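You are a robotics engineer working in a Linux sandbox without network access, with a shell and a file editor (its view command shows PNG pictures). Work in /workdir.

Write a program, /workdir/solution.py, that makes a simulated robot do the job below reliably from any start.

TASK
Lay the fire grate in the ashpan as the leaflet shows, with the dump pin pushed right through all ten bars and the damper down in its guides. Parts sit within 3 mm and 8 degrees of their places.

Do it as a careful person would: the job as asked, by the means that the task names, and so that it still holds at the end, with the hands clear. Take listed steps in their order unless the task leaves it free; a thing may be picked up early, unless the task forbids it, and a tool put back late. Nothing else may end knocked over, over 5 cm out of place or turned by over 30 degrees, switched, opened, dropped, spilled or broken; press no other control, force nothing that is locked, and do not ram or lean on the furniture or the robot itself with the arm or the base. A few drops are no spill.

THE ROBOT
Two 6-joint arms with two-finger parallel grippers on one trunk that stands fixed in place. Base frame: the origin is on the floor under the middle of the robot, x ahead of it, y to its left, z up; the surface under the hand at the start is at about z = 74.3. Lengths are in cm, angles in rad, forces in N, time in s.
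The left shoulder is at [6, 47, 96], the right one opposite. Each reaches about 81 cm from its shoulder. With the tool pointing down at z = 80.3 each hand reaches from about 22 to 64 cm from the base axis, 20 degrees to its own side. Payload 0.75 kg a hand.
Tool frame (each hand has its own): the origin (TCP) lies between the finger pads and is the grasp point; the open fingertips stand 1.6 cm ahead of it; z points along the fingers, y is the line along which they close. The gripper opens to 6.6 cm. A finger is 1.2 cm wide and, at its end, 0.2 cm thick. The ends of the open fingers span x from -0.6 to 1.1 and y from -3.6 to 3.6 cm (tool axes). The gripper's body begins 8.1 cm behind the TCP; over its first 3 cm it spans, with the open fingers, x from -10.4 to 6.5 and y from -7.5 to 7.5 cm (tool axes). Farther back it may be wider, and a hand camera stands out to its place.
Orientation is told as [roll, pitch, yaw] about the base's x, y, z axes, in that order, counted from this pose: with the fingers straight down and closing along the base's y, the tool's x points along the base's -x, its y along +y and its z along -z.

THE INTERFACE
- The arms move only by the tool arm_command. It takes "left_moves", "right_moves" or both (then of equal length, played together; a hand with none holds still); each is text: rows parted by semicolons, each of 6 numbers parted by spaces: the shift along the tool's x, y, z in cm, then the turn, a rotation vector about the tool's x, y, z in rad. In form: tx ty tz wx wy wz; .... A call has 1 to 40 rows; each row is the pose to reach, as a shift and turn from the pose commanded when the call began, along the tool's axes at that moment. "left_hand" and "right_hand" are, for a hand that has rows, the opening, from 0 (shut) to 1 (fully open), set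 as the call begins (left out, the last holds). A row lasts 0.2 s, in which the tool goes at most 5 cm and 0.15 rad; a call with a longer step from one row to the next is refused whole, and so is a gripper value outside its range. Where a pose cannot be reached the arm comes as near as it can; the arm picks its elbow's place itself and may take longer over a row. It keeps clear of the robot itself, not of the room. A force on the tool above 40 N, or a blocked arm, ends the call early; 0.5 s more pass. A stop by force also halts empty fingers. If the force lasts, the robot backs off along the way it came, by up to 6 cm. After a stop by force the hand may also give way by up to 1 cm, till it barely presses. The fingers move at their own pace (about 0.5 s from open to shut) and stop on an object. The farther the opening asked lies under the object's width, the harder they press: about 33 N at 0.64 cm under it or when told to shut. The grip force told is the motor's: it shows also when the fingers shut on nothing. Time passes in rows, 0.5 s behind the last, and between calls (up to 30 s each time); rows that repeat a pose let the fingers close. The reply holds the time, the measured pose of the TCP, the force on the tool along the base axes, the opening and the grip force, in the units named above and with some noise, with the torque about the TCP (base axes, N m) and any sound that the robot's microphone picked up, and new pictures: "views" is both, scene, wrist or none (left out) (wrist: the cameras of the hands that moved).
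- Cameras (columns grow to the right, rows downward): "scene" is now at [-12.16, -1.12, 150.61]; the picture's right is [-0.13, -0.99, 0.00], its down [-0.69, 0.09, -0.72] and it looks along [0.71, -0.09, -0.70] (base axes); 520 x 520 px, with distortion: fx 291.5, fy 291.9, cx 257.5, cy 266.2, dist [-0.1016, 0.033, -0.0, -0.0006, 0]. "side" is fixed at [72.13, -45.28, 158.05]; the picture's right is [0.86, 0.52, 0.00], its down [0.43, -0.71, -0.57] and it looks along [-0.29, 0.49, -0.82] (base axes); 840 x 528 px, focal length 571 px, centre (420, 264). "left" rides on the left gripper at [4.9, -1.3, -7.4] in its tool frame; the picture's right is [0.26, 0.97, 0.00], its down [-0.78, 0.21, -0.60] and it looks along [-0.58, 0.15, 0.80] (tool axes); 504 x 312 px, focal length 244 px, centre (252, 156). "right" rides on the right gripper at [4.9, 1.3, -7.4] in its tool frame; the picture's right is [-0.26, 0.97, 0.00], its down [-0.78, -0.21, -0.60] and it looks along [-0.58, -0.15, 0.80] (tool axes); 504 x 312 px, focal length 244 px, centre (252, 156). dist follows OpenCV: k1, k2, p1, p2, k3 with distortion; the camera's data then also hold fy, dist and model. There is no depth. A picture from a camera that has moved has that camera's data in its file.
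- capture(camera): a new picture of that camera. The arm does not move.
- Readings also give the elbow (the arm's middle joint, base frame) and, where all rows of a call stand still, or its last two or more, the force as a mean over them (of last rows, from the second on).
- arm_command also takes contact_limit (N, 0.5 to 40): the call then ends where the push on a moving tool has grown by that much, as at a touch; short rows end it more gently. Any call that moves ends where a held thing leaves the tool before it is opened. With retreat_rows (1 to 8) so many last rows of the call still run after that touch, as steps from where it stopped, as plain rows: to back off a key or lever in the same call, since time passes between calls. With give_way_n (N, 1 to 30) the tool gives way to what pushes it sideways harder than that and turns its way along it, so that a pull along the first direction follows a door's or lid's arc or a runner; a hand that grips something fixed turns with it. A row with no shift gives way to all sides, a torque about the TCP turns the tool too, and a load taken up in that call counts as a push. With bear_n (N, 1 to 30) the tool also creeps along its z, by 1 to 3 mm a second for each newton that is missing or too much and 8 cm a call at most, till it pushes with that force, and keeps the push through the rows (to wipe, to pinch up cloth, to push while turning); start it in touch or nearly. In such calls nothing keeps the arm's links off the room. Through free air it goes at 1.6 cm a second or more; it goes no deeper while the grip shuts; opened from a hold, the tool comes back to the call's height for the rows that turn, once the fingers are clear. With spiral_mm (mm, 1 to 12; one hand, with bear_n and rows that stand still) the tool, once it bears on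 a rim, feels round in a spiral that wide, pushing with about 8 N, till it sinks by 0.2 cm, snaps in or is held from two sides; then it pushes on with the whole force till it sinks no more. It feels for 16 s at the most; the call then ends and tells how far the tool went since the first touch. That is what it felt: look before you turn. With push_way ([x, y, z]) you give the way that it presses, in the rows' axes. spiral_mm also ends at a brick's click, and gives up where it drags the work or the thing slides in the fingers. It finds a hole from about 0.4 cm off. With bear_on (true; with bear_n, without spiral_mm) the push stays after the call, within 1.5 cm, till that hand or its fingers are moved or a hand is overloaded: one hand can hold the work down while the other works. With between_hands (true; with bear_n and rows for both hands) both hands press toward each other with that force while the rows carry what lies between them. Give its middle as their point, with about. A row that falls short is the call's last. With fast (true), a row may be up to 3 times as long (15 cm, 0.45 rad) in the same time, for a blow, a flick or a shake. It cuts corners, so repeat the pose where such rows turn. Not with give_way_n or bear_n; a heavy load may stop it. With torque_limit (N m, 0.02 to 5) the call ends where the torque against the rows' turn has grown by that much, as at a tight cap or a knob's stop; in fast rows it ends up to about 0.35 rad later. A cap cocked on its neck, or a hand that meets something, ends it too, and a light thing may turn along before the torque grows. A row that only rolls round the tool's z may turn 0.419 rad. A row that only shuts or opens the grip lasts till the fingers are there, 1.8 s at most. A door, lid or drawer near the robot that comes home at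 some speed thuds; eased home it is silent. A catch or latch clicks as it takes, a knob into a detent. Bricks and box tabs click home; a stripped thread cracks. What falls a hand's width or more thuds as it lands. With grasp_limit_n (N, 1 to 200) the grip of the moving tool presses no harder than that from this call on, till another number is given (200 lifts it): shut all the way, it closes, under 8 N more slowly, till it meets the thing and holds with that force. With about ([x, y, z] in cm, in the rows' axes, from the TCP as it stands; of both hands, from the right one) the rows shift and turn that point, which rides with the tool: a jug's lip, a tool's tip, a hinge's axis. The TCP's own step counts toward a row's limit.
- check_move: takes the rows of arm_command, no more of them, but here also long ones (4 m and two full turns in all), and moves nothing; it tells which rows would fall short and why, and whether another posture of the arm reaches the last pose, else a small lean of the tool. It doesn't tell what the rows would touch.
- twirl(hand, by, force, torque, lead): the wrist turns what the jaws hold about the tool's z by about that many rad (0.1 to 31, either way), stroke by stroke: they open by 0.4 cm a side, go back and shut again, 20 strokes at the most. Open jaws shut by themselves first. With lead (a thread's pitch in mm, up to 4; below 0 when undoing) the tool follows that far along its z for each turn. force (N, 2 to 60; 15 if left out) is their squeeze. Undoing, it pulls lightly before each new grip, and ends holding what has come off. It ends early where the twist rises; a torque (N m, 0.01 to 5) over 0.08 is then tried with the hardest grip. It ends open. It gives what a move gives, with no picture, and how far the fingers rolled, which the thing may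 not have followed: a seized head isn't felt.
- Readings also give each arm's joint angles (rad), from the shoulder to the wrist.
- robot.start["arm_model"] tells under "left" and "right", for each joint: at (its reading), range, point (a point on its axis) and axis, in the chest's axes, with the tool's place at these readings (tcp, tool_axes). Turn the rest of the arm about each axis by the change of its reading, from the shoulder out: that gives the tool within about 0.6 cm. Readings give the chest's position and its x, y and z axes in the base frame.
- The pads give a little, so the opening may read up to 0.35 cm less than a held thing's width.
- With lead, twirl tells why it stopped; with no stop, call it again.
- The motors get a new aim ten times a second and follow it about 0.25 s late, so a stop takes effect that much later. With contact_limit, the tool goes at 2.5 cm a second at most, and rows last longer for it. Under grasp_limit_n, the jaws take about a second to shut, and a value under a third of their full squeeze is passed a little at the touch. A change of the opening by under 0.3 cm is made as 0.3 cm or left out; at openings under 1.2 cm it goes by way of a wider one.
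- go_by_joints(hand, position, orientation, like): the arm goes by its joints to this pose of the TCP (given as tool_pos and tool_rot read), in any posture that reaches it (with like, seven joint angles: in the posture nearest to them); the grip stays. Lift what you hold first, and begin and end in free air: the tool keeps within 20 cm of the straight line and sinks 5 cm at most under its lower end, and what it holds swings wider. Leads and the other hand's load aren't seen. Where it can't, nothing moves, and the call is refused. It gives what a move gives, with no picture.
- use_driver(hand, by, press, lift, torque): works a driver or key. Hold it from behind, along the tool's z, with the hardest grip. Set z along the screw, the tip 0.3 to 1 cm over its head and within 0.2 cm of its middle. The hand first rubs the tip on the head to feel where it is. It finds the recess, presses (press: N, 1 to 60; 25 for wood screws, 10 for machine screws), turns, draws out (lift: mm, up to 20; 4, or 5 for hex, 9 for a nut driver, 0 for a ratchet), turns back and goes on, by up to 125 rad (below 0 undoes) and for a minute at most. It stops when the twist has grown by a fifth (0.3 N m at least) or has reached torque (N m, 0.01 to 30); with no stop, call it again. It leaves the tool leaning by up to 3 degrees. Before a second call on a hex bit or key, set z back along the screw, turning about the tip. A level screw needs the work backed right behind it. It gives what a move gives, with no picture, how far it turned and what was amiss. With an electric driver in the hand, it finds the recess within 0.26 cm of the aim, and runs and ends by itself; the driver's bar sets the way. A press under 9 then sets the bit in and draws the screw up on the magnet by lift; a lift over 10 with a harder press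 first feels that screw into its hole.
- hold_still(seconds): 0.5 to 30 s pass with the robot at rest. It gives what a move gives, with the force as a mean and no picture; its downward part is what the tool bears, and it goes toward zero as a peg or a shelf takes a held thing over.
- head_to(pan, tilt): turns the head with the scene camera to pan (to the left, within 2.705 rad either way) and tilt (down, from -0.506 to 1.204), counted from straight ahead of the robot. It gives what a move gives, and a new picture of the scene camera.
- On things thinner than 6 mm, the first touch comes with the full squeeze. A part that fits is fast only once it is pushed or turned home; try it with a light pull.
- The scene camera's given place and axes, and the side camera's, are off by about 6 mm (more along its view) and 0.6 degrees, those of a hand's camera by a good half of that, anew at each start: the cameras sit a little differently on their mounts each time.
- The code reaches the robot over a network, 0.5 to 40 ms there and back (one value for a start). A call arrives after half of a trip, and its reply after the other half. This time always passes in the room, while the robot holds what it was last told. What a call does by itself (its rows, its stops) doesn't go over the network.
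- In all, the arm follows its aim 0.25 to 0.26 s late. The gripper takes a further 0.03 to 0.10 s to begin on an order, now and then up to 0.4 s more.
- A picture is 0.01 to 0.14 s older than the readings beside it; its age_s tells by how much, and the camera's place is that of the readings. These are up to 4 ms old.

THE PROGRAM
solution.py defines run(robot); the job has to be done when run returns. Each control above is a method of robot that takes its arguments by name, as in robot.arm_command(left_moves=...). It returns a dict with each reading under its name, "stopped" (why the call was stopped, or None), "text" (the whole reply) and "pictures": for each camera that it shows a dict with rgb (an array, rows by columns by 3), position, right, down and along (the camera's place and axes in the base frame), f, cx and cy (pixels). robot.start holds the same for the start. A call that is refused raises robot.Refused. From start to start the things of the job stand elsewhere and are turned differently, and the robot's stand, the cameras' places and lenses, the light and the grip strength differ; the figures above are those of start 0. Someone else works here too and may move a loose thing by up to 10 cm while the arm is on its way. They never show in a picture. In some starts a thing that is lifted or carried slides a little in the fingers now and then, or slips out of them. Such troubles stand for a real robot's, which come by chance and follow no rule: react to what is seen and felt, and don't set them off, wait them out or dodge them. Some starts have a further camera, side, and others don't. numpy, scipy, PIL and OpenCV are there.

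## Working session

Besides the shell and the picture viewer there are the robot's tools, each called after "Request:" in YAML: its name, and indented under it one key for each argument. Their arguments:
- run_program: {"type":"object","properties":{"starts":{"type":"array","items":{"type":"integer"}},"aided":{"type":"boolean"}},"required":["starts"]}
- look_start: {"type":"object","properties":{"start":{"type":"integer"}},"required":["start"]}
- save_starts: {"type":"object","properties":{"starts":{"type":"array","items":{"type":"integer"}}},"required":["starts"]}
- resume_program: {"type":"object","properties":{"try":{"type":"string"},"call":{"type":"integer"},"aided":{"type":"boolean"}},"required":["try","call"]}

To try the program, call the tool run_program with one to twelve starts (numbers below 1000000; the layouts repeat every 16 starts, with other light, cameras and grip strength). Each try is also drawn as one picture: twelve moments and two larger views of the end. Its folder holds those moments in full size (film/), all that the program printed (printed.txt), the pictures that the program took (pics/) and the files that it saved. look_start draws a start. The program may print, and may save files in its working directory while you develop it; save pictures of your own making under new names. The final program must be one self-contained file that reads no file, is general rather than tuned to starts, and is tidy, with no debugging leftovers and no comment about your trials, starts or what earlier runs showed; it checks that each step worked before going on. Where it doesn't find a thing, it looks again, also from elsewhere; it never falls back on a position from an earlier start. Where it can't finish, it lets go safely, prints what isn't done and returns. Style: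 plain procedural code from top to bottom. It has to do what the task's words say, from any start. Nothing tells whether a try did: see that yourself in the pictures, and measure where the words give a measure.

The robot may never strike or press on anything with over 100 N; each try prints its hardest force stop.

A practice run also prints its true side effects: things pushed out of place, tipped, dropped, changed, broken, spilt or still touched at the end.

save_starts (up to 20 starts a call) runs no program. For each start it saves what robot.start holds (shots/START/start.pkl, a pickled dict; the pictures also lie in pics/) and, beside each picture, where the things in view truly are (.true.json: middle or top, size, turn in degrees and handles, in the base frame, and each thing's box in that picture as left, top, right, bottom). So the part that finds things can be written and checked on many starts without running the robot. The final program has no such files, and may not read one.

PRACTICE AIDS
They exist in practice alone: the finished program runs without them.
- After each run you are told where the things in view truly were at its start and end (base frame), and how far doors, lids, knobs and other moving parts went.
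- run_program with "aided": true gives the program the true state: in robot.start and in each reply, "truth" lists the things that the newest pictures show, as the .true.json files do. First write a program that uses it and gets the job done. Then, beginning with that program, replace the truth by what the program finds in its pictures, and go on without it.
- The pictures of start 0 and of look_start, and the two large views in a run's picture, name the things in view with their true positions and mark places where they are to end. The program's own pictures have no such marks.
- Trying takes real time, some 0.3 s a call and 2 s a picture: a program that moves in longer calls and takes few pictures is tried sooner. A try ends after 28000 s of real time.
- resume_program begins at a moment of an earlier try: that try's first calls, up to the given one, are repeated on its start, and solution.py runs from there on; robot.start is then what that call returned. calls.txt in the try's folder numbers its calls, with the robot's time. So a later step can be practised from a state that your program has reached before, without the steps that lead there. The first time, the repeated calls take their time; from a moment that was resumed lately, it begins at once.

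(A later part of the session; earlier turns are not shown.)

Request:
run_program:
  starts: [48,53,55,56,57,58,59,60,62,63]

```text
start 48: the program ran to its end; ended at 825 s after 475 calls; force stops 1, the hardest at 40 N; side effects: none; picture: runs/038_start48/film.png
truly, at the start (base frame, cm): notched bearer middle [58.5, 13.5, 77.4], turned -90.0 degrees; notched bearer middle [58.5, -13.5, 77.4], turned -90.0 degrees; fire bar middle [46.0, 12.8, 76.7], turned -90.0 degrees; fire bar middle [46.0, 15.7, 76.7], turned -90.0 degrees; fire bar middle [46.0, 18.6, 76.7], turned -90.0 degrees; fire bar middle [46.0, 21.5, 76.7], turned -90.0 degrees; fire bar middle [46.0, 24.4, 76.7], turned -90.0 degrees; fire bar middle [46.0, -12.8, 76.7], turned -90.0 degrees; fire bar middle [46.0, -15.7, 76.7], turned -90.0 degrees; fire bar middle [46.0, -18.6, 76.7], turned -90.0 degrees; fire bar middle [46.0, -21.5, 76.7], turned -90.0 degrees; fire bar middle [46.0, -24.4, 76.7], turned -90.0 degrees; damper middle [32.9, -10.9, 77.4], turned 52.0 degrees; dump pin middle [33.4, 13.5, 77.2], turned 0.0 degrees; safety valve middle [40.5, 31.5, 76.9], turned -90.0 degrees; grease cup middle [32.5, 31.5, 75.8], turned -90.0 degrees
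truly, at the end (base frame, cm): notched bearer middle [42.1, 0.0, 79.6], turned -90.0 degrees; notched bearer middle [50.2, 0.1, 79.6], turned -89.0 degrees; fire bar middle [46.2, 0.9, 81.3], turned -89.0 degrees; fire bar middle [46.2, 2.5, 81.3], turned -89.0 degrees; fire bar middle [46.0, 4.2, 81.3], turned -89.0 degrees; fire bar middle [46.2, 5.9, 81.3], turned -89.0 degrees; fire bar middle [46.1, 7.5, 81.3], turned -89.0 degrees; fire bar middle [46.2, -0.8, 81.3], turned -89.0 degrees; fire bar middle [46.2, -2.4, 81.3], turned -89.0 degrees; fire bar middle [46.1, -4.1, 81.3], turned -89.0 degrees; fire bar middle [46.2, -5.8, 81.3], turned -90.0 degrees; fire bar middle [46.2, -7.5, 81.3], turned -90.0 degrees; damper middle [38.1, 0.0, 78.2], turned -90.0 degrees; dump pin middle [46.1, 0.1, 81.2], turned 1.0 degrees; engine lamp middle [32.3, 45.0, 77.3], turned -90.0 degrees; grease cup middle [32.5, 38.5, 75.8], turned -90.0 degrees
26 45 search damper 14 True [-13.89 -10.28   2.19   0.28  -0.09   2.47] 
The grate is laid, the pin pushed through and the damper down.
calls 474 cpu 236 t 824.9

start 53: the program ran to its end; ended at 775 s after 451 calls; force stops 0; side effects: none; picture: runs/038_start53/film.png
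truly, at the start (base frame, cm): notched bearer middle [58.5, 13.5, 77.4], turned -90.0 degrees; notched bearer middle [58.5, -13.5, 77.4], turned -90.0 degrees; fire bar middle [46.0, 12.8, 76.7], turned -90.0 degrees; fire bar middle [46.0, 15.7, 76.7], turned -90.0 degrees; fire bar middle [46.0, 18.6, 76.7], turned -90.0 degrees; fire bar middle [46.0, 21.5, 76.7], turned -90.0 degrees; fire bar middle [46.0, 24.4, 76.7], turned -90.0 degrees; fire bar middle [46.0, -12.8, 76.7], turned -90.0 degrees; fire bar middle [46.0, -15.7, 76.7], turned -90.0 degrees; fire bar middle [46.0, -18.6, 76.7], turned -90.0 degrees; fire bar middle [46.0, -21.5, 76.7], turned -90.0 degrees; fire bar middle [46.0, -24.4, 76.7], turned -90.0 degrees; damper middle [32.7, -12.4, 77.3], turned 97.0 degrees; dump pin middle [33.4, 13.5, 77.2], turned 0.0 degrees; grease cup middle [32.5, 31.5, 75.8], turned -90.0 degrees; safety valve middle [40.5, 31.5, 76.9], turned -90.0 degrees
truly, at the end (base frame, cm): notched bearer middle [50.0, -0.1, 79.6], turned -90.0 degrees; notched bearer middle [42.1, 0.0, 79.6], turned -90.0 degrees; fire bar middle [46.0, 0.8, 81.3], turned -90.0 degrees; fire bar middle [46.0, 2.5, 81.3], turned -90.0 degrees; fire bar middle [46.0, 4.1, 81.3], turned -90.0 degrees; fire bar middle [46.2, 5.8, 81.3], turned -90.0 degrees; fire bar middle [46.1, 7.5, 81.3], turned -90.0 degrees; fire bar middle [46.1, -0.9, 81.3], turned -90.0 degrees; fire bar middle [46.0, -2.5, 81.3], turned -90.0 degrees; fire bar middle [46.0, -4.2, 81.3], turned -90.0 degrees; fire bar middle [46.1, -5.9, 81.3], turned -90.0 degrees; fire bar middle [46.0, -7.5, 81.3], turned -90.0 degrees; damper middle [38.0, 0.0, 78.2], turned -90.0 degrees; dump pin middle [46.1,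 0.1, 81.2], turned 0.0 degrees; engine lamp middle [32.3, 45.0, 77.3], turned -90.0 degrees; grease cup middle [32.5, 38.5, 75.8], turned -90.0 degrees
26 43 search damper 14 True [-14.23 -12.49   2.17  -0.41  -0.03  -2.99] 
The grate is laid, the pin pushed through and the damper down.
calls 450 cpu 232 t 775.3

start 55: the program ran to its end; ended at 846 s after 484 calls; force stops 0; side effects: none; picture: runs/038_start55/film.png
truly, at the start (base frame, cm): notched bearer middle [58.5, 18.5, 77.4], turned -90.0 degrees; notched bearer middle [58.5, -8.5, 77.4], turned -90.0 degrees; fire bar middle [46.0, 17.8, 76.7], turned -90.0 degrees; fire bar middle [46.0, 20.7, 76.7], turned -90.0 degrees; fire bar middle [46.0, 23.6, 76.7], turned -90.0 degrees; fire bar middle [46.0, 26.5, 76.7], turned -90.0 degrees; fire bar middle [46.0, 29.4, 76.7], turned -90.0 degrees; fire bar middle [46.0, -7.8, 76.7], turned -90.0 degrees; fire bar middle [46.0, -10.7, 76.7], turned -90.0 degrees; fire bar middle [46.0, -13.6, 76.7], turned -90.0 degrees; fire bar middle [46.0, -16.5, 76.7], turned -90.0 degrees; fire bar middle [46.0, -19.4, 76.7], turned -90.0 degrees; damper middle [32.4, -3.1, 76.3], turned 58.0 degrees; dump pin middle [33.4, 18.5, 77.2], turned 0.0 degrees; safety valve middle [40.5, 36.5, 76.9], turned -90.0 degrees; grease cup middle [32.5, 36.5, 75.8], turned -90.0 degrees
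truly, at the end (base frame, cm): notched bearer middle [50.0, 5.0, 79.6], turned -90.0 degrees; notched bearer middle [42.1, 5.0, 79.6], turned -90.0 degrees; fire bar middle [46.1, 5.9, 81.3], turned -90.0 degrees; fire bar middle [46.2, 7.5, 81.3], turned -90.0 degrees; fire bar middle [46.1, 9.1, 81.3], turned -90.0 degrees; fire bar middle [46.0, 10.8, 81.3], turned -90.0 degrees; fire bar middle [46.0, 12.5, 81.3], turned -90.0 degrees; fire bar middle [46.0, 4.2, 81.3], turned -90.0 degrees; fire bar middle [46.0, 2.5, 81.3], turned -90.0 degrees; fire bar middle [46.1, 0.9, 81.3], turned -90.0 degrees; fire bar middle [46.1, -0.8, 81.3], turned -90.0 degrees; fire bar middle [46.2, -2.5, 81.3], turned -90.0 degrees; damper middle [38.0, 5.0, 78.2], turned -90.0 degrees; dump pin middle [46.1, 5.1, 81.2], turned 0.0 degrees; grease cup middle [32.5, 43.5, 75.8], turned -90.0 degrees; grease cup middle [32.5, 36.5, 75.8], turned -90.0 degrees
26 43 search damper 14 True [-14.21  -7.79   1.59   1.02  -0.29   2.4 ] 
425 442 hand_over damper 14 True
The grate is laid, the pin pushed through and the damper down.
calls 483 cpu 258 t 846.3

start 56: the program ran to its end; ended at 946 s after 527 calls; force stops 0; side effects: none; picture: runs/038_start56/film.png
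truly, at the start (base frame, cm): notched bearer middle [58.5, 8.5, 77.4], turned -90.0 degrees; notched bearer middle [58.5, -18.5, 77.4], turned -90.0 degrees; fire bar middle [46.0, 7.8, 76.7], turned -90.0 degrees; fire bar middle [46.0, 10.7, 76.7], turned -90.0 degrees; fire bar middle [46.0, 13.6, 76.7], turned -90.0 degrees; fire bar middle [46.0, 16.5, 76.7], turned -90.0 degrees; fire bar middle [46.0, 19.4, 76.7], turned -90.0 degrees; fire bar middle [46.0, -17.8, 76.7], turned -90.0 degrees; fire bar middle [46.0, -20.7, 76.7], turned -90.0 degrees; fire bar middle [46.0, -23.6, 76.7], turned -90.0 degrees; fire bar middle [46.0, -26.5, 76.7], turned -90.0 degrees; fire bar middle [52.8, -31.2, 76.7], turned -82.0 degrees; damper middle [33.4, -20.0, 77.7], turned -90.0 degrees; dump pin middle [33.4, 8.5, 77.2], turned 0.0 degrees; grease cup middle [32.5, 26.5, 75.8], turned -90.0 degrees; ashpan middle [45.6, -5.0, 79.0], turned -90.0 degrees
truly, at the end (base frame, cm): notched bearer middle [42.0, -5.0, 79.6], turned -90.0 degrees; notched bearer middle [50.0, -4.9, 79.6], turned -90.0 degrees; fire bar middle [46.1, -4.1, 81.3], turned -89.0 degrees; fire bar middle [46.1, -2.5, 81.3], turned -89.0 degrees; fire bar middle [46.0, -0.9, 81.3], turned -89.0 degrees; fire bar middle [46.0, 0.8, 81.3], turned -89.0 degrees; fire bar middle [46.0, 2.5, 81.3], turned -90.0 degrees; fire bar middle [46.1, -5.8, 81.3], turned -89.0 degrees; fire bar middle [46.0, -7.5, 81.3], turned -90.0 degrees; fire bar middle [46.0, -9.1, 81.3], turned -89.0 degrees; fire bar middle [46.0, -10.8, 81.3], turned -89.0 degrees; fire bar middle [46.1, -12.4, 81.3], turned -90.0 degrees; damper middle [38.0, -5.0, 78.2], turned -90.0 degrees; dump pin middle [46.0, -4.9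, 81.2], turned 1.0 degrees; engine lamp middle [32.3, 40.0, 77.3], turned -90.0 degrees; grease cup middle [32.5, 33.5, 75.8], turned -90.0 degrees
26 42 search bar 7 True [  6.8  -26.23   1.19  -0.01   0.     0.15] 
302 303 lift bar 10 False
295 303 lay bar 10 False
309 323 search bar 10 True [-0.02 18.99  1.73  0.15  0.43  3.08] 
The grate is laid, the pin pushed through and the damper down.
calls 526 cpu 282 t 945.9

start 57: the program ran to its end; ended at 869 s after 512 calls; force stops 0; side effects: none; picture: runs/038_start57/film.png
truly, at the start (base frame, cm): notched bearer middle [58.5, 13.5, 77.4], turned -90.0 degrees; notched bearer middle [58.5, -13.5, 77.4], turned -90.0 degrees; fire bar middle [46.0, 12.8, 76.7], turned -90.0 degrees; fire bar middle [46.0, 15.7, 76.7], turned -90.0 degrees; fire bar middle [46.0, 18.6, 76.7], turned -90.0 degrees; fire bar middle [46.0, 21.5, 76.7], turned -90.0 degrees; fire bar middle [46.0, 24.4, 76.7], turned -90.0 degrees; fire bar middle [46.0, -12.8, 76.7], turned -90.0 degrees; fire bar middle [46.0, -15.7, 76.7], turned -90.0 degrees; fire bar middle [46.0, -18.6, 76.7], turned -90.0 degrees; fire bar middle [46.0, -21.5, 76.7], turned -90.0 degrees; fire bar middle [46.0, -24.4, 76.7], turned -90.0 degrees; damper middle [29.1, -11.4, 75.4], turned -125.0 degrees; dump pin middle [33.4, 13.5, 77.2], turned 0.0 degrees; ashpan middle [45.6, 0.0, 79.0], turned -90.0 degrees; grease cup middle [32.5, 31.5, 75.8], turned -90.0 degrees
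truly, at the end (base frame, cm): notched bearer middle [50.2, -0.1, 79.6], turned -90.0 degrees; notched bearer middle [42.2, -0.1, 79.6], turned -90.0 degrees; fire bar middle [46.1, 0.7, 81.3], turned -90.0 degrees; fire bar middle [46.0, 2.4, 81.3], turned -90.0 degrees; fire bar middle [46.2, 4.1, 81.3], turned -90.0 degrees; fire bar middle [46.2, 5.7, 81.3], turned -90.0 degrees; fire bar middle [46.2, 7.4, 81.3], turned -90.0 degrees; fire bar middle [46.2, -0.9, 81.3], turned -90.0 degrees; fire bar middle [46.0, -2.6, 81.3], turned -90.0 degrees; fire bar middle [46.0, -4.2, 81.3], turned -90.0 degrees; fire bar middle [46.2, -5.9, 81.3], turned -90.0 degrees; fire bar middle [46.1, -7.5, 81.3], turned -90.0 degrees; damper middle [38.1, 0.0, 78.2], turned -90.0 degrees; dump pin middle [46.1, 0.0, 81.2], turned 0.0 degrees; engine lamp middle [32.3, 45.0, 77.3], turned -90.0 degrees; grease cup middle [32.5, 38.5, 75.8], turned -90.0 degrees
26 43 search damper 14 True [-16.68 -11.61   0.83  -0.37  -1.16  -0.53] 
454 473 hand_over damper 14 True
The grate is laid, the pin pushed through and the damper down.
calls 511 cpu 257 t 868.7

start 58: the program ran to its end; ended at 745 s after 467 calls; force stops 0; side effects: none; picture: runs/038_start58/film.png
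truly, at the start (base frame, cm): notched bearer middle [58.5, 8.5, 77.4], turned -90.0 degrees; notched bearer middle [58.5, -18.5, 77.4], turned -90.0 degrees; fire bar middle [46.0, 7.8, 76.7], turned -90.0 degrees; fire bar middle [46.0, 10.7, 76.7], turned -90.0 degrees; fire bar middle [46.0, 13.6, 76.7], turned -90.0 degrees; fire bar middle [46.0, 16.5, 76.7], turned -90.0 degrees; fire bar middle [46.0, 19.4, 76.7], turned -90.0 degrees; fire bar middle [46.0, -17.8, 76.7], turned -90.0 degrees; fire bar middle [46.0, -20.7, 76.7], turned -90.0 degrees; fire bar middle [46.0, -23.6, 76.7], turned -90.0 degrees; fire bar middle [46.0, -26.5, 76.7], turned -90.0 degrees; fire bar middle [46.0, -29.4, 76.7], turned -90.0 degrees; damper middle [33.4, -20.0, 77.7], turned -90.0 degrees; dump pin middle [33.4, 8.5, 77.2], turned 0.0 degrees; ashpan middle [45.6, -5.0, 79.0], turned -90.0 degrees; grate kit board middle [46.0, -5.0, 75.9], turned -90.0 degrees
truly, at the end (base frame, cm): notched bearer middle [42.0, -5.0, 79.6], turned -90.0 degrees; notched bearer middle [50.0, -5.0, 79.6], turned -90.0 degrees; fire bar middle [46.0, -4.1, 81.3], turned -90.0 degrees; fire bar middle [46.1, -2.6, 81.3], turned -90.0 degrees; fire bar middle [46.0, -0.9, 81.3], turned -90.0 degrees; fire bar middle [46.1, 0.8, 81.3], turned -90.0 degrees; fire bar middle [46.0, 2.4, 81.3], turned -90.0 degrees; fire bar middle [46.0, -5.8, 81.3], turned -90.0 degrees; fire bar middle [46.0, -7.5, 81.3], turned -90.0 degrees; fire bar middle [46.1, -9.2, 81.3], turned -90.0 degrees; fire bar middle [46.1, -10.8, 81.3], turned -90.0 degrees; fire bar middle [46.1, -12.5, 81.3], turned -90.0 degrees; damper middle [38.0, -4.9, 78.2], turned -90.0 degrees; dump pin middle [46.1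, -4.9, 81.2], turned -180.0 degrees; engine lamp middle [32.3, 40.0, 77.3], turned -90.0 degrees; grease cup middle [32.5, 33.5, 75.8], turned -90.0 degrees
The grate is laid, the pin pushed through and the damper down.
calls 466 cpu 203 t 745.2

start 59: the program ran to its end; ended at 1045 s after 543 calls; force stops 0; side effects: none; picture: runs/038_start59/film.png
truly, at the start (base frame, cm): notched bearer middle [63.5, 8.5, 77.4], turned -90.0 degrees; notched bearer middle [63.5, -18.5, 77.4], turned -90.0 degrees; fire bar middle [51.0, 7.8, 76.7], turned -90.0 degrees; fire bar middle [51.0, 10.7, 76.7], turned -90.0 degrees; fire bar middle [51.0, 13.6, 76.7], turned -90.0 degrees; fire bar middle [51.0, 16.5, 76.7], turned -90.0 degrees; fire bar middle [51.0, 19.4, 76.7], turned -90.0 degrees; fire bar middle [51.0, -17.8, 76.7], turned -90.0 degrees; fire bar middle [51.0, -20.7, 76.7], turned -90.0 degrees; fire bar middle [51.0, -23.6, 76.7], turned -90.0 degrees; fire bar middle [51.0, -26.5, 76.7], turned -90.0 degrees; fire bar middle [51.0, -29.4, 76.7], turned -90.0 degrees; damper middle [34.8, -12.5, 75.4], turned -79.0 degrees; dump pin middle [38.4, 8.5, 77.2], turned 0.0 degrees; grease cup middle [37.5, 26.5, 75.8], turned -90.0 degrees; safety valve middle [45.5, 26.5, 76.9], turned -90.0 degrees
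truly, at the end (base frame, cm): notched bearer middle [47.1, -5.2, 79.6], turned -90.0 degrees; notched bearer middle [55.1, -5.1, 79.6], turned -90.0 degrees; fire bar middle [51.2, -2.6, 81.3], turned -89.0 degrees; fire bar middle [51.2, -4.3, 81.3], turned -90.0 degrees; fire bar middle [51.1, -0.9, 81.3], turned -89.0 degrees; fire bar middle [51.2, 0.7, 81.3], turned -89.0 degrees; fire bar middle [51.0, 2.4, 81.3], turned -89.0 degrees; fire bar middle [51.2, -5.9, 81.3], turned -89.0 degrees; fire bar middle [51.2, -7.6, 81.3], turned -90.0 degrees; fire bar middle [51.2, -9.2, 81.3], turned -89.0 degrees; fire bar middle [51.1, -10.9, 81.3], turned -90.0 degrees; fire bar middle [51.1, -12.6, 81.3], turned -90.0 degrees; damper middle [43.0, -5.2, 78.2], turned -90.0 degrees; dump pin middle [51.2, -5.0, 81.2], turned -180.0 degrees; engine lamp middle [37.3, 40.0, 77.3], turned -90.0 degrees; grease cup middle [37.5, 33.5, 75.8], turned -90.0 degrees
26 41 search damper 14 True [-15.87  -7.41   0.85   0.12  -1.2    0.18] 
222 223 lift bar 8 False
214 223 lay bar 8 False
228 245 search bar 8 True [-0.15 12.82  1.19 -0.   -0.   -3.14] 
382 383 lift pin 13 False
373 383 lay pin 13 False
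387 403 search pin 13 True [-12.46  13.21   1.85   0.    -3.09  -0.01] 
489 503 hand_over damper 14 True
The grate is laid, the pin pushed through and the damper down.
calls 542 cpu 346 t 1045.2

start 60: the program ran to its end; ended at 845 s after 485 calls; force stops 0; side effects: none; picture: runs/038_start60/film.png
truly, at the start (base frame, cm): notched bearer middle [58.5, 18.5, 77.4], turned -90.0 degrees; notched bearer middle [58.5, -8.5, 77.4], turned -90.0 degrees; fire bar middle [46.0, 17.8, 76.7], turned -90.0 degrees; fire bar middle [46.0, 20.7, 76.7], turned -90.0 degrees; fire bar middle [46.0, 23.6, 76.7], turned -90.0 degrees; fire bar middle [46.0, 26.5, 76.7], turned -90.0 degrees; fire bar middle [46.0, 29.4, 76.7], turned -90.0 degrees; fire bar middle [46.0, -7.8, 76.7], turned -90.0 degrees; fire bar middle [46.0, -10.7, 76.7], turned -90.0 degrees; fire bar middle [46.0, -13.6, 76.7], turned -90.0 degrees; fire bar middle [46.0, -16.5, 76.7], turned -90.0 degrees; fire bar middle [46.0, -19.4, 76.7], turned -90.0 degrees; damper middle [33.5, -3.4, 76.3], turned 99.0 degrees; dump pin middle [33.4, 18.5, 77.2], turned 0.0 degrees; grease cup middle [32.5, 36.5, 75.8], turned -90.0 degrees; safety valve middle [40.5, 36.5, 76.9], turned -90.0 degrees
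truly, at the end (base frame, cm): notched bearer middle [50.1, 5.1, 79.6], turned -90.0 degrees; notched bearer middle [42.0, 5.0, 79.6], turned -90.0 degrees; fire bar middle [46.0, 5.9, 81.3], turned -90.0 degrees; fire bar middle [45.9, 7.6, 81.3], turned -90.0 degrees; fire bar middle [46.0, 9.2, 81.3], turned -90.0 degrees; fire bar middle [46.0, 10.9, 81.3], turned -90.0 degrees; fire bar middle [46.0, 12.6, 81.3], turned -90.0 degrees; fire bar middle [46.0, 4.2, 81.3], turned -90.0 degrees; fire bar middle [46.0, 2.6, 81.3], turned -90.0 degrees; fire bar middle [46.0, 1.0, 81.3], turned -90.0 degrees; fire bar middle [46.0, -0.8, 81.3], turned -90.0 degrees; fire bar middle [46.0, -2.4, 81.3], turned -90.0 degrees; damper middle [38.0, 5.1, 78.2], turned -90.0 degrees; dump pin middle [45.9, 5.1, 81.2], turned 0.0 degrees; grease cup middle [32.5, 36.5, 75.8], turned -90.0 degrees; grease cup middle [32.5, 43.5, 75.8], turned -90.0 degrees
26 43 search damper 14 True [-13.21  -8.52   1.55  -1.13  -0.1   -2.78] 
426 443 hand_over damper 14 True
The grate is laid, the pin pushed through and the damper down.
calls 484 cpu 254 t 845.4

start 62: the program ran to its end; ended at 827 s after 491 calls; force stops 0; side effects: none; picture: runs/038_start62/film.png
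truly, at the start (base frame, cm): notched bearer middle [58.5, 13.5, 77.4], turned -90.0 degrees; notched bearer middle [58.5, -13.5, 77.4], turned -90.0 degrees; fire bar middle [46.0, 12.8, 76.7], turned -90.0 degrees; fire bar middle [46.0, 15.7, 76.7], turned -90.0 degrees; fire bar middle [46.0, 18.6, 76.7], turned -90.0 degrees; fire bar middle [46.0, 21.5, 76.7], turned -90.0 degrees; fire bar middle [46.0, 24.4, 76.7], turned -90.0 degrees; fire bar middle [43.2, -11.2, 76.7], turned 92.0 degrees; fire bar middle [46.0, -15.7, 76.7], turned -90.0 degrees; fire bar middle [46.0, -18.6, 76.7], turned -90.0 degrees; fire bar middle [46.0, -21.5, 76.7], turned -90.0 degrees; fire bar middle [46.0, -24.4, 76.7], turned -90.0 degrees; damper middle [33.4, -15.0, 77.7], turned -90.0 degrees; dump pin middle [33.4, 13.5, 77.2], turned 0.0 degrees; safety valve middle [40.5, 31.5, 76.9], turned -90.0 degrees; ashpan middle [45.6, 0.0, 79.0], turned -90.0 degrees
truly, at the end (base frame, cm): notched bearer middle [50.1, 0.0, 79.6], turned -90.0 degrees; notched bearer middle [42.1, 0.1, 79.6], turned -90.0 degrees; fire bar middle [46.1, 0.9, 81.3], turned -90.0 degrees; fire bar middle [46.1, 2.5, 81.3], turned -90.0 degrees; fire bar middle [46.0, 4.2, 81.3], turned -90.0 degrees; fire bar middle [46.0, 5.9, 81.3], turned -90.0 degrees; fire bar middle [46.0, 7.6, 81.3], turned -90.0 degrees; fire bar middle [46.1, -0.8, 81.3], turned 90.0 degrees; fire bar middle [46.2, -2.4, 81.3], turned -90.0 degrees; fire bar middle [46.0, -4.1, 81.3], turned -90.0 degrees; fire bar middle [46.0, -5.8, 81.3], turned -90.0 degrees; fire bar middle [46.1, -7.4, 81.3], turned -90.0 degrees; damper middle [38.1, 0.0, 78.2], turned -90.0 degrees; dump pin middle [46.1, 0.1, 81.2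], turned 0.0 degrees; engine lamp middle [32.3, 45.0, 77.3], turned -90.0 degrees; grease cup middle [32.5, 38.5, 75.8], turned -90.0 degrees
26 43 search bar 3 True [ -2.81 -11.21   1.2   -0.    -0.    -3.11] 
The grate is laid, the pin pushed through and the damper down.
calls 490 cpu 241 t 826.7

start 63: the program ran to its end; ended at 1013 s after 540 calls; force stops 0; side effects: none; picture: runs/038_start63/film.png
truly, at the start (base frame, cm): notched bearer middle [58.5, 18.5, 77.4], turned -90.0 degrees; notched bearer middle [58.5, -8.5, 77.4], turned -90.0 degrees; fire bar middle [46.0, 17.8, 76.7], turned -90.0 degrees; fire bar middle [46.0, 20.7, 76.7], turned -90.0 degrees; fire bar middle [46.0, 23.6, 76.7], turned -90.0 degrees; fire bar middle [46.0, 26.5, 76.7], turned -90.0 degrees; fire bar middle [46.0, 29.4, 76.7], turned -90.0 degrees; fire bar middle [46.0, -7.8, 76.7], turned -90.0 degrees; fire bar middle [46.0, -10.7, 76.7], turned -90.0 degrees; fire bar middle [46.0, -13.6, 76.7], turned -90.0 degrees; fire bar middle [46.0, -16.5, 76.7], turned -90.0 degrees; fire bar middle [46.0, -19.4, 76.7], turned -90.0 degrees; damper middle [33.6, -2.7, 77.7], turned -92.0 degrees; dump pin middle [33.4, 18.5, 77.2], turned 0.0 degrees; grease cup middle [32.5, 36.5, 75.8], turned -90.0 degrees; safety valve middle [40.5, 36.5, 76.9], turned -90.0 degrees
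truly, at the end (base frame, cm): notched bearer middle [50.0, 5.0, 79.6], turned -90.0 degrees; notched bearer middle [42.0, 5.1, 79.6], turned -90.0 degrees; fire bar middle [46.0, 5.9, 81.3], turned -90.0 degrees; fire bar middle [45.9, 7.6, 81.3], turned -90.0 degrees; fire bar middle [46.0, 9.2, 81.3], turned -90.0 degrees; fire bar middle [46.1, 10.9, 81.3], turned -90.0 degrees; fire bar middle [46.0, 12.5, 81.3], turned -90.0 degrees; fire bar middle [46.1, 0.9, 81.3], turned -90.0 degrees; fire bar middle [46.1, 4.2, 81.3], turned -90.0 degrees; fire bar middle [46.1, 2.6, 81.3], turned -90.0 degrees; fire bar middle [46.1, -0.7, 81.3], turned -90.0 degrees; fire bar middle [46.0, -2.4, 81.3], turned -90.0 degrees; damper middle [38.0, 5.1, 78.2], turned -90.0 degrees; dump pin middle [46.1, 5.1, 81.2], turned 0.0 degrees; grease cup middle [32.5, 36.5, 75.8], turned -90.0 degrees; grease cup middle [32.5, 43.5, 75.8], turned -90.0 degrees
26 44 search damper 14 True [-11.44  -7.69   2.23  -0.    -0.03  -0.04] 
103 116 lay bar 3 False
116 134 search bar 3 True [  0.01 -12.73   1.17  -0.01   0.     0.  ] 
356 357 lift bar 12 False
349 357 lay bar 12 False
362 378 search bar 12 True [-0.22 24.44  1.18 -0.    0.02 -3.14] 
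The grate is laid, the pin pushed through and the damper down.
calls 539 cpu 329 t 1012.6
```

```bash
cd /workdir && grep -n -B3 -A3 EVENT runs/038_start48/trace.txt | cut -c1-220; awk '$1>=103 && $1<=136' runs/038_start63/trace.txt | cut -c1-240
```

```text
541-439 r feel/steer/glide 4 tip [-8.24 -0.27  5.99] miss [ 0.06  0.01 -0.09] [-2 -1  2  4 -6  5] o 1.32 t 752.1 
542-441 lr feel/holding/spot LOOK 440 #213  [ 0.   -0.01  0.01] [-0.02 -0.   -0.02] 0:85/271 2:73/104 3:92/64 4:90/55 5:96/51 6:100/46 7:75/44 8:84/73 9:82/76 10:78/107 11:97/121 12:95/96 14:93/290
543-441       held damper 14 at [-6.871 -0.101  6.03  -0.114 -0.011  0.008] change [-0.032  0.006  0.006 -0.003 -0.022 -0.006] 
544:442 EVENT arm_command stopped in row 4 (right hand): the force on the tool passed its limit at 40 N (the readings are from after the stop); the commanded pose is now the measured one None
545-443 r feel/steer/glide 2 tip [-8.29 -0.04  5.63] miss [0.09 0.39 0.26] [  2   2 -13  -3  -3   3] o 1.32 t 759.8 
546-444 r feel/steer/glide 2 tip [-8.26 -0.16  4.26] miss [0.03 0.26 0.75] [  2 -14   2  -4  -2   5] o 1.32 t 761.1 
547-446 lr feel/holding/spot LOOK 445 #215  [-0.01 -0.01  0.  ] [-0.01  0.    0.01] 0:91/374 2:77/81 3:94/58 4:96/54 5:97/49 6:93/44 7:78/42 8:89/47 9:93/75 10:88/98 11:98/106 12:91/69 14:97/266
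103 lr lay/lower_in/spot LOOK 102 #57  [-0.01  0.   -0.  ] [ 0.   -0.02 -0.02] 0:84/656 1:82/387 2:94/256 3:100/49 4:98/67 5:97/49 6:97/42 7:100/31 8:100/29 9:100/24 14:90/33
103 RESULT lay bearer 1 True
103 MARK take_stock cpu 73
103 RESULT take_stock None
103 MARK lay bar 3 seat [ 0.  -0.8  5.8] right -> right cost 2.6 cpu 78
105 r grasp/travel/go_to 35 tip [ -4.04 -13.09   3.66] miss [0.18 0.32 0.17] [  1   5 -14   1   5  -3] o 1.57 t 243.3 
106 r lay/grasp/spot LOOK 106 #59  [ 0.05  0.05 -0.01] 0:92/113 1:73/141 3:71/39 4:79/43 5:72/51 6:100/49
107 r lay/grasp/glide 4 tip [ -2.76 -12.35   2.82] miss [-0.12 -0.45 -0.28] [ -1  -1  15 -10  -1   9] o 1.57 t 245.5 
108 r lay/grasp/settle 2 tip [ -2.68 -12.38   2.79] miss [-0.07 -0.37 -0.24] [-5  0  4 18  1 -4] o 1.57 t 246.8 
109 r lay/grasp/settle 2 tip [ -2.64 -12.61   2.76] miss [-0.09 -0.14 -0.25] [1 4 1 0 3 2] o 1.57 t 248.2 
110 r lay/grasp/settle 1 tip [ -2.63 -12.61   2.74] miss [-0.08 -0.16 -0.33] [ 2  6  3 -9  2 17] o 1.57 t 249.3 
111 r lay/grasp/settle 1 tip [ -2.62 -12.68   2.75] miss [-0.12 -0.11 -0.27] [  0   4   1   7   0 -13] o 1.57 t 250.5 
112 r lay/grasp/settle 1 tip [ -2.62 -12.84   2.68] miss [-0.1   0.07 -0.26] [ 2  6 -1 -2 -1 -7] o 1.57 t 251.7 
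113 r lay/grasp/settle 1 tip [ -2.63 -12.85   2.68] miss [-0.16  0.08 -0.2 ] [ 3  3  1 -2 -2  6] o 1.57 t 252.8 
114 r lay/grasp/spot LOOK 114 #60  [-0.    0.03  0.01] 0:78/121 1:84/65 !3:3/85 4:61/67 5:88/51 6:100/38
114 r lay/grasp/spot LOOK 114 #61  [-0.    0.03  0.01] 0:78/121 1:84/65 !3:49/73 4:59/67 5:86/51 6:100/38
114 r lay/grasp/spot LOOK 114 #62  [-0.    0.03  0.01] 0:78/121 1:84/65 !3:3/85 4:64/67 5:86/51 6:100/38
115 r lay/grasp/fail open 1.6 -> 1.57 force 0.2
116 r grasp/fail/glide 7 tip [ -4.75 -13.36   3.76] miss [0.37 0.59 1.36] [  2 -20  -9 -10   3  -5] o 1.57 t 258.2 
116 RESULT lay bar 3 False
116 MARK take_stock cpu 80
116 MARK search bar 3 cpu 80
117 r look_at/travel/go_to 17 tip [  3.48 -22.85  15.44] miss [-0.11  0.21  0.11] [ 0 -2  2 11 -1 -2] o 6.59 t 262.7 
118 r take_stock/search/views_round LOOK 118 #63  [ 0.03 -0.02  0.02] 0:96/171 1:94/78 2:93/45 4:100/71 5:97/82 6:95/86 11:100/26 12:95/24 14:94/35
120 r look_at/travel/go_to 23 tip [-10.11 -10.82  15.52] miss [-0.12  0.01  0.01] [ 3 -3  5 -3 -3  8] o 6.59 t 269.8 
121 r take_stock/search/views_round LOOK 121 #64  [ 0.   -0.    0.01] 0:83/211 1:92/167 2:94/55 4:100/55 5:100/59 6:100/50 7:100/30
122 r look_at/travel/go_to 9 tip [ -8.17 -21.07  14.86] miss [ 0.03  0.11 -0.25] [ -1  10  -4   7   2 -10] o 6.59 t 273.1 
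123 r take_stock/search/views_round LOOK 123 #65  [-0.01 -0.02 -0.03] 0:82/274 1:92/103 2:80/55 4:98/65 5:100/70 6:97/49 7:97/39 10:100/27 11:100/32 12:100/32
125 r look_at/travel/go_to 24 tip [  2.46 -10.99  18.83] miss [ 0.07  0.05 -0.02] [-1  3 -5  1  1  1] o 6.59 t 280.5 
126 r take_stock/search/views_round LOOK 126 #66  [ 0.02 -0.02  0.01] 0:96/144 1:92/99 2:91/36 4:100/61 5:100/65 6:95/62 7:100/46 14:89/59
126 FIT bar 3 [118, 121, 123, 126] [ -0.  -12.8   2. ] 133 282 -0.07 [  0.004 -12.728   1.162  -0.002   0.006   0.002] 
128 r look_at/travel/go_to 40 tip [  1.8  -18.57   9.03] miss [0.1  0.19 0.23] [  2   1 -10   0   4   6] o 6.59 t 301.5 
129 r take_stock/search/views_round LOOK 129 #67  [ 0.01 -0.01  0.02] 0:97/173 1:88/89 2:86/53 4:100/103 5:95/123 6:79/34 13:90/20 14:94/34
131 r look_at/travel/go_to 22 tip [ -5.85 -11.53   9.29] miss [-0.02 -0.01 -0.02] [-2  0  1  5 -1  0] o 6.59 t 308.4 
132 r take_stock/search/views_round LOOK 132 #68  [-0.   -0.01 -0.01] 0:88/186 1:84/150 2:95/43 4:100/82 5:98/64 6:97/48 7:100/47
133 r look_at/travel/go_to 11 tip [ -3.86 -17.32   9.37] miss [-0.09  0.11 -0.09] [ 3  4 -4  0  4 -1] o 6.59 t 312.2 
134 r take_stock/search/views_round LOOK 134 #69  [ 0.    0.01 -0.03] 0:85/184 1:89/47 2:83/110 4:98/94 5:96/86 6:82/47 7:59/47 14:90/65
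134 FIT bar 3 [118, 121, 123, 126, 129, 132, 134] [  0.  -12.7   1.2] 277 620 -0.05 [  0.007 -12.735   1.169  -0.008   0.003   0.001] 
134 RESULT search bar 3 True
134 RESULT take_stock None
134 MARK lay bar 4 seat [ 0.  -0.8  5.8] right -> right cost 2.2 cpu 118
135 r grasp/travel/go_to 13 tip [ -2.56 -15.59   4.05] miss [ 0.05 -0.11  0.01] [ -3   0  -3   9   5 -12] o 2.34 t 339.4 
136 r lay/grasp/spot LOOK 136 #70  [ 0.01  0.01 -0.02] 0:95/61 1:69/42 3:82/39 4:57/76 5:90/72 6:98/75 7:100/65
```

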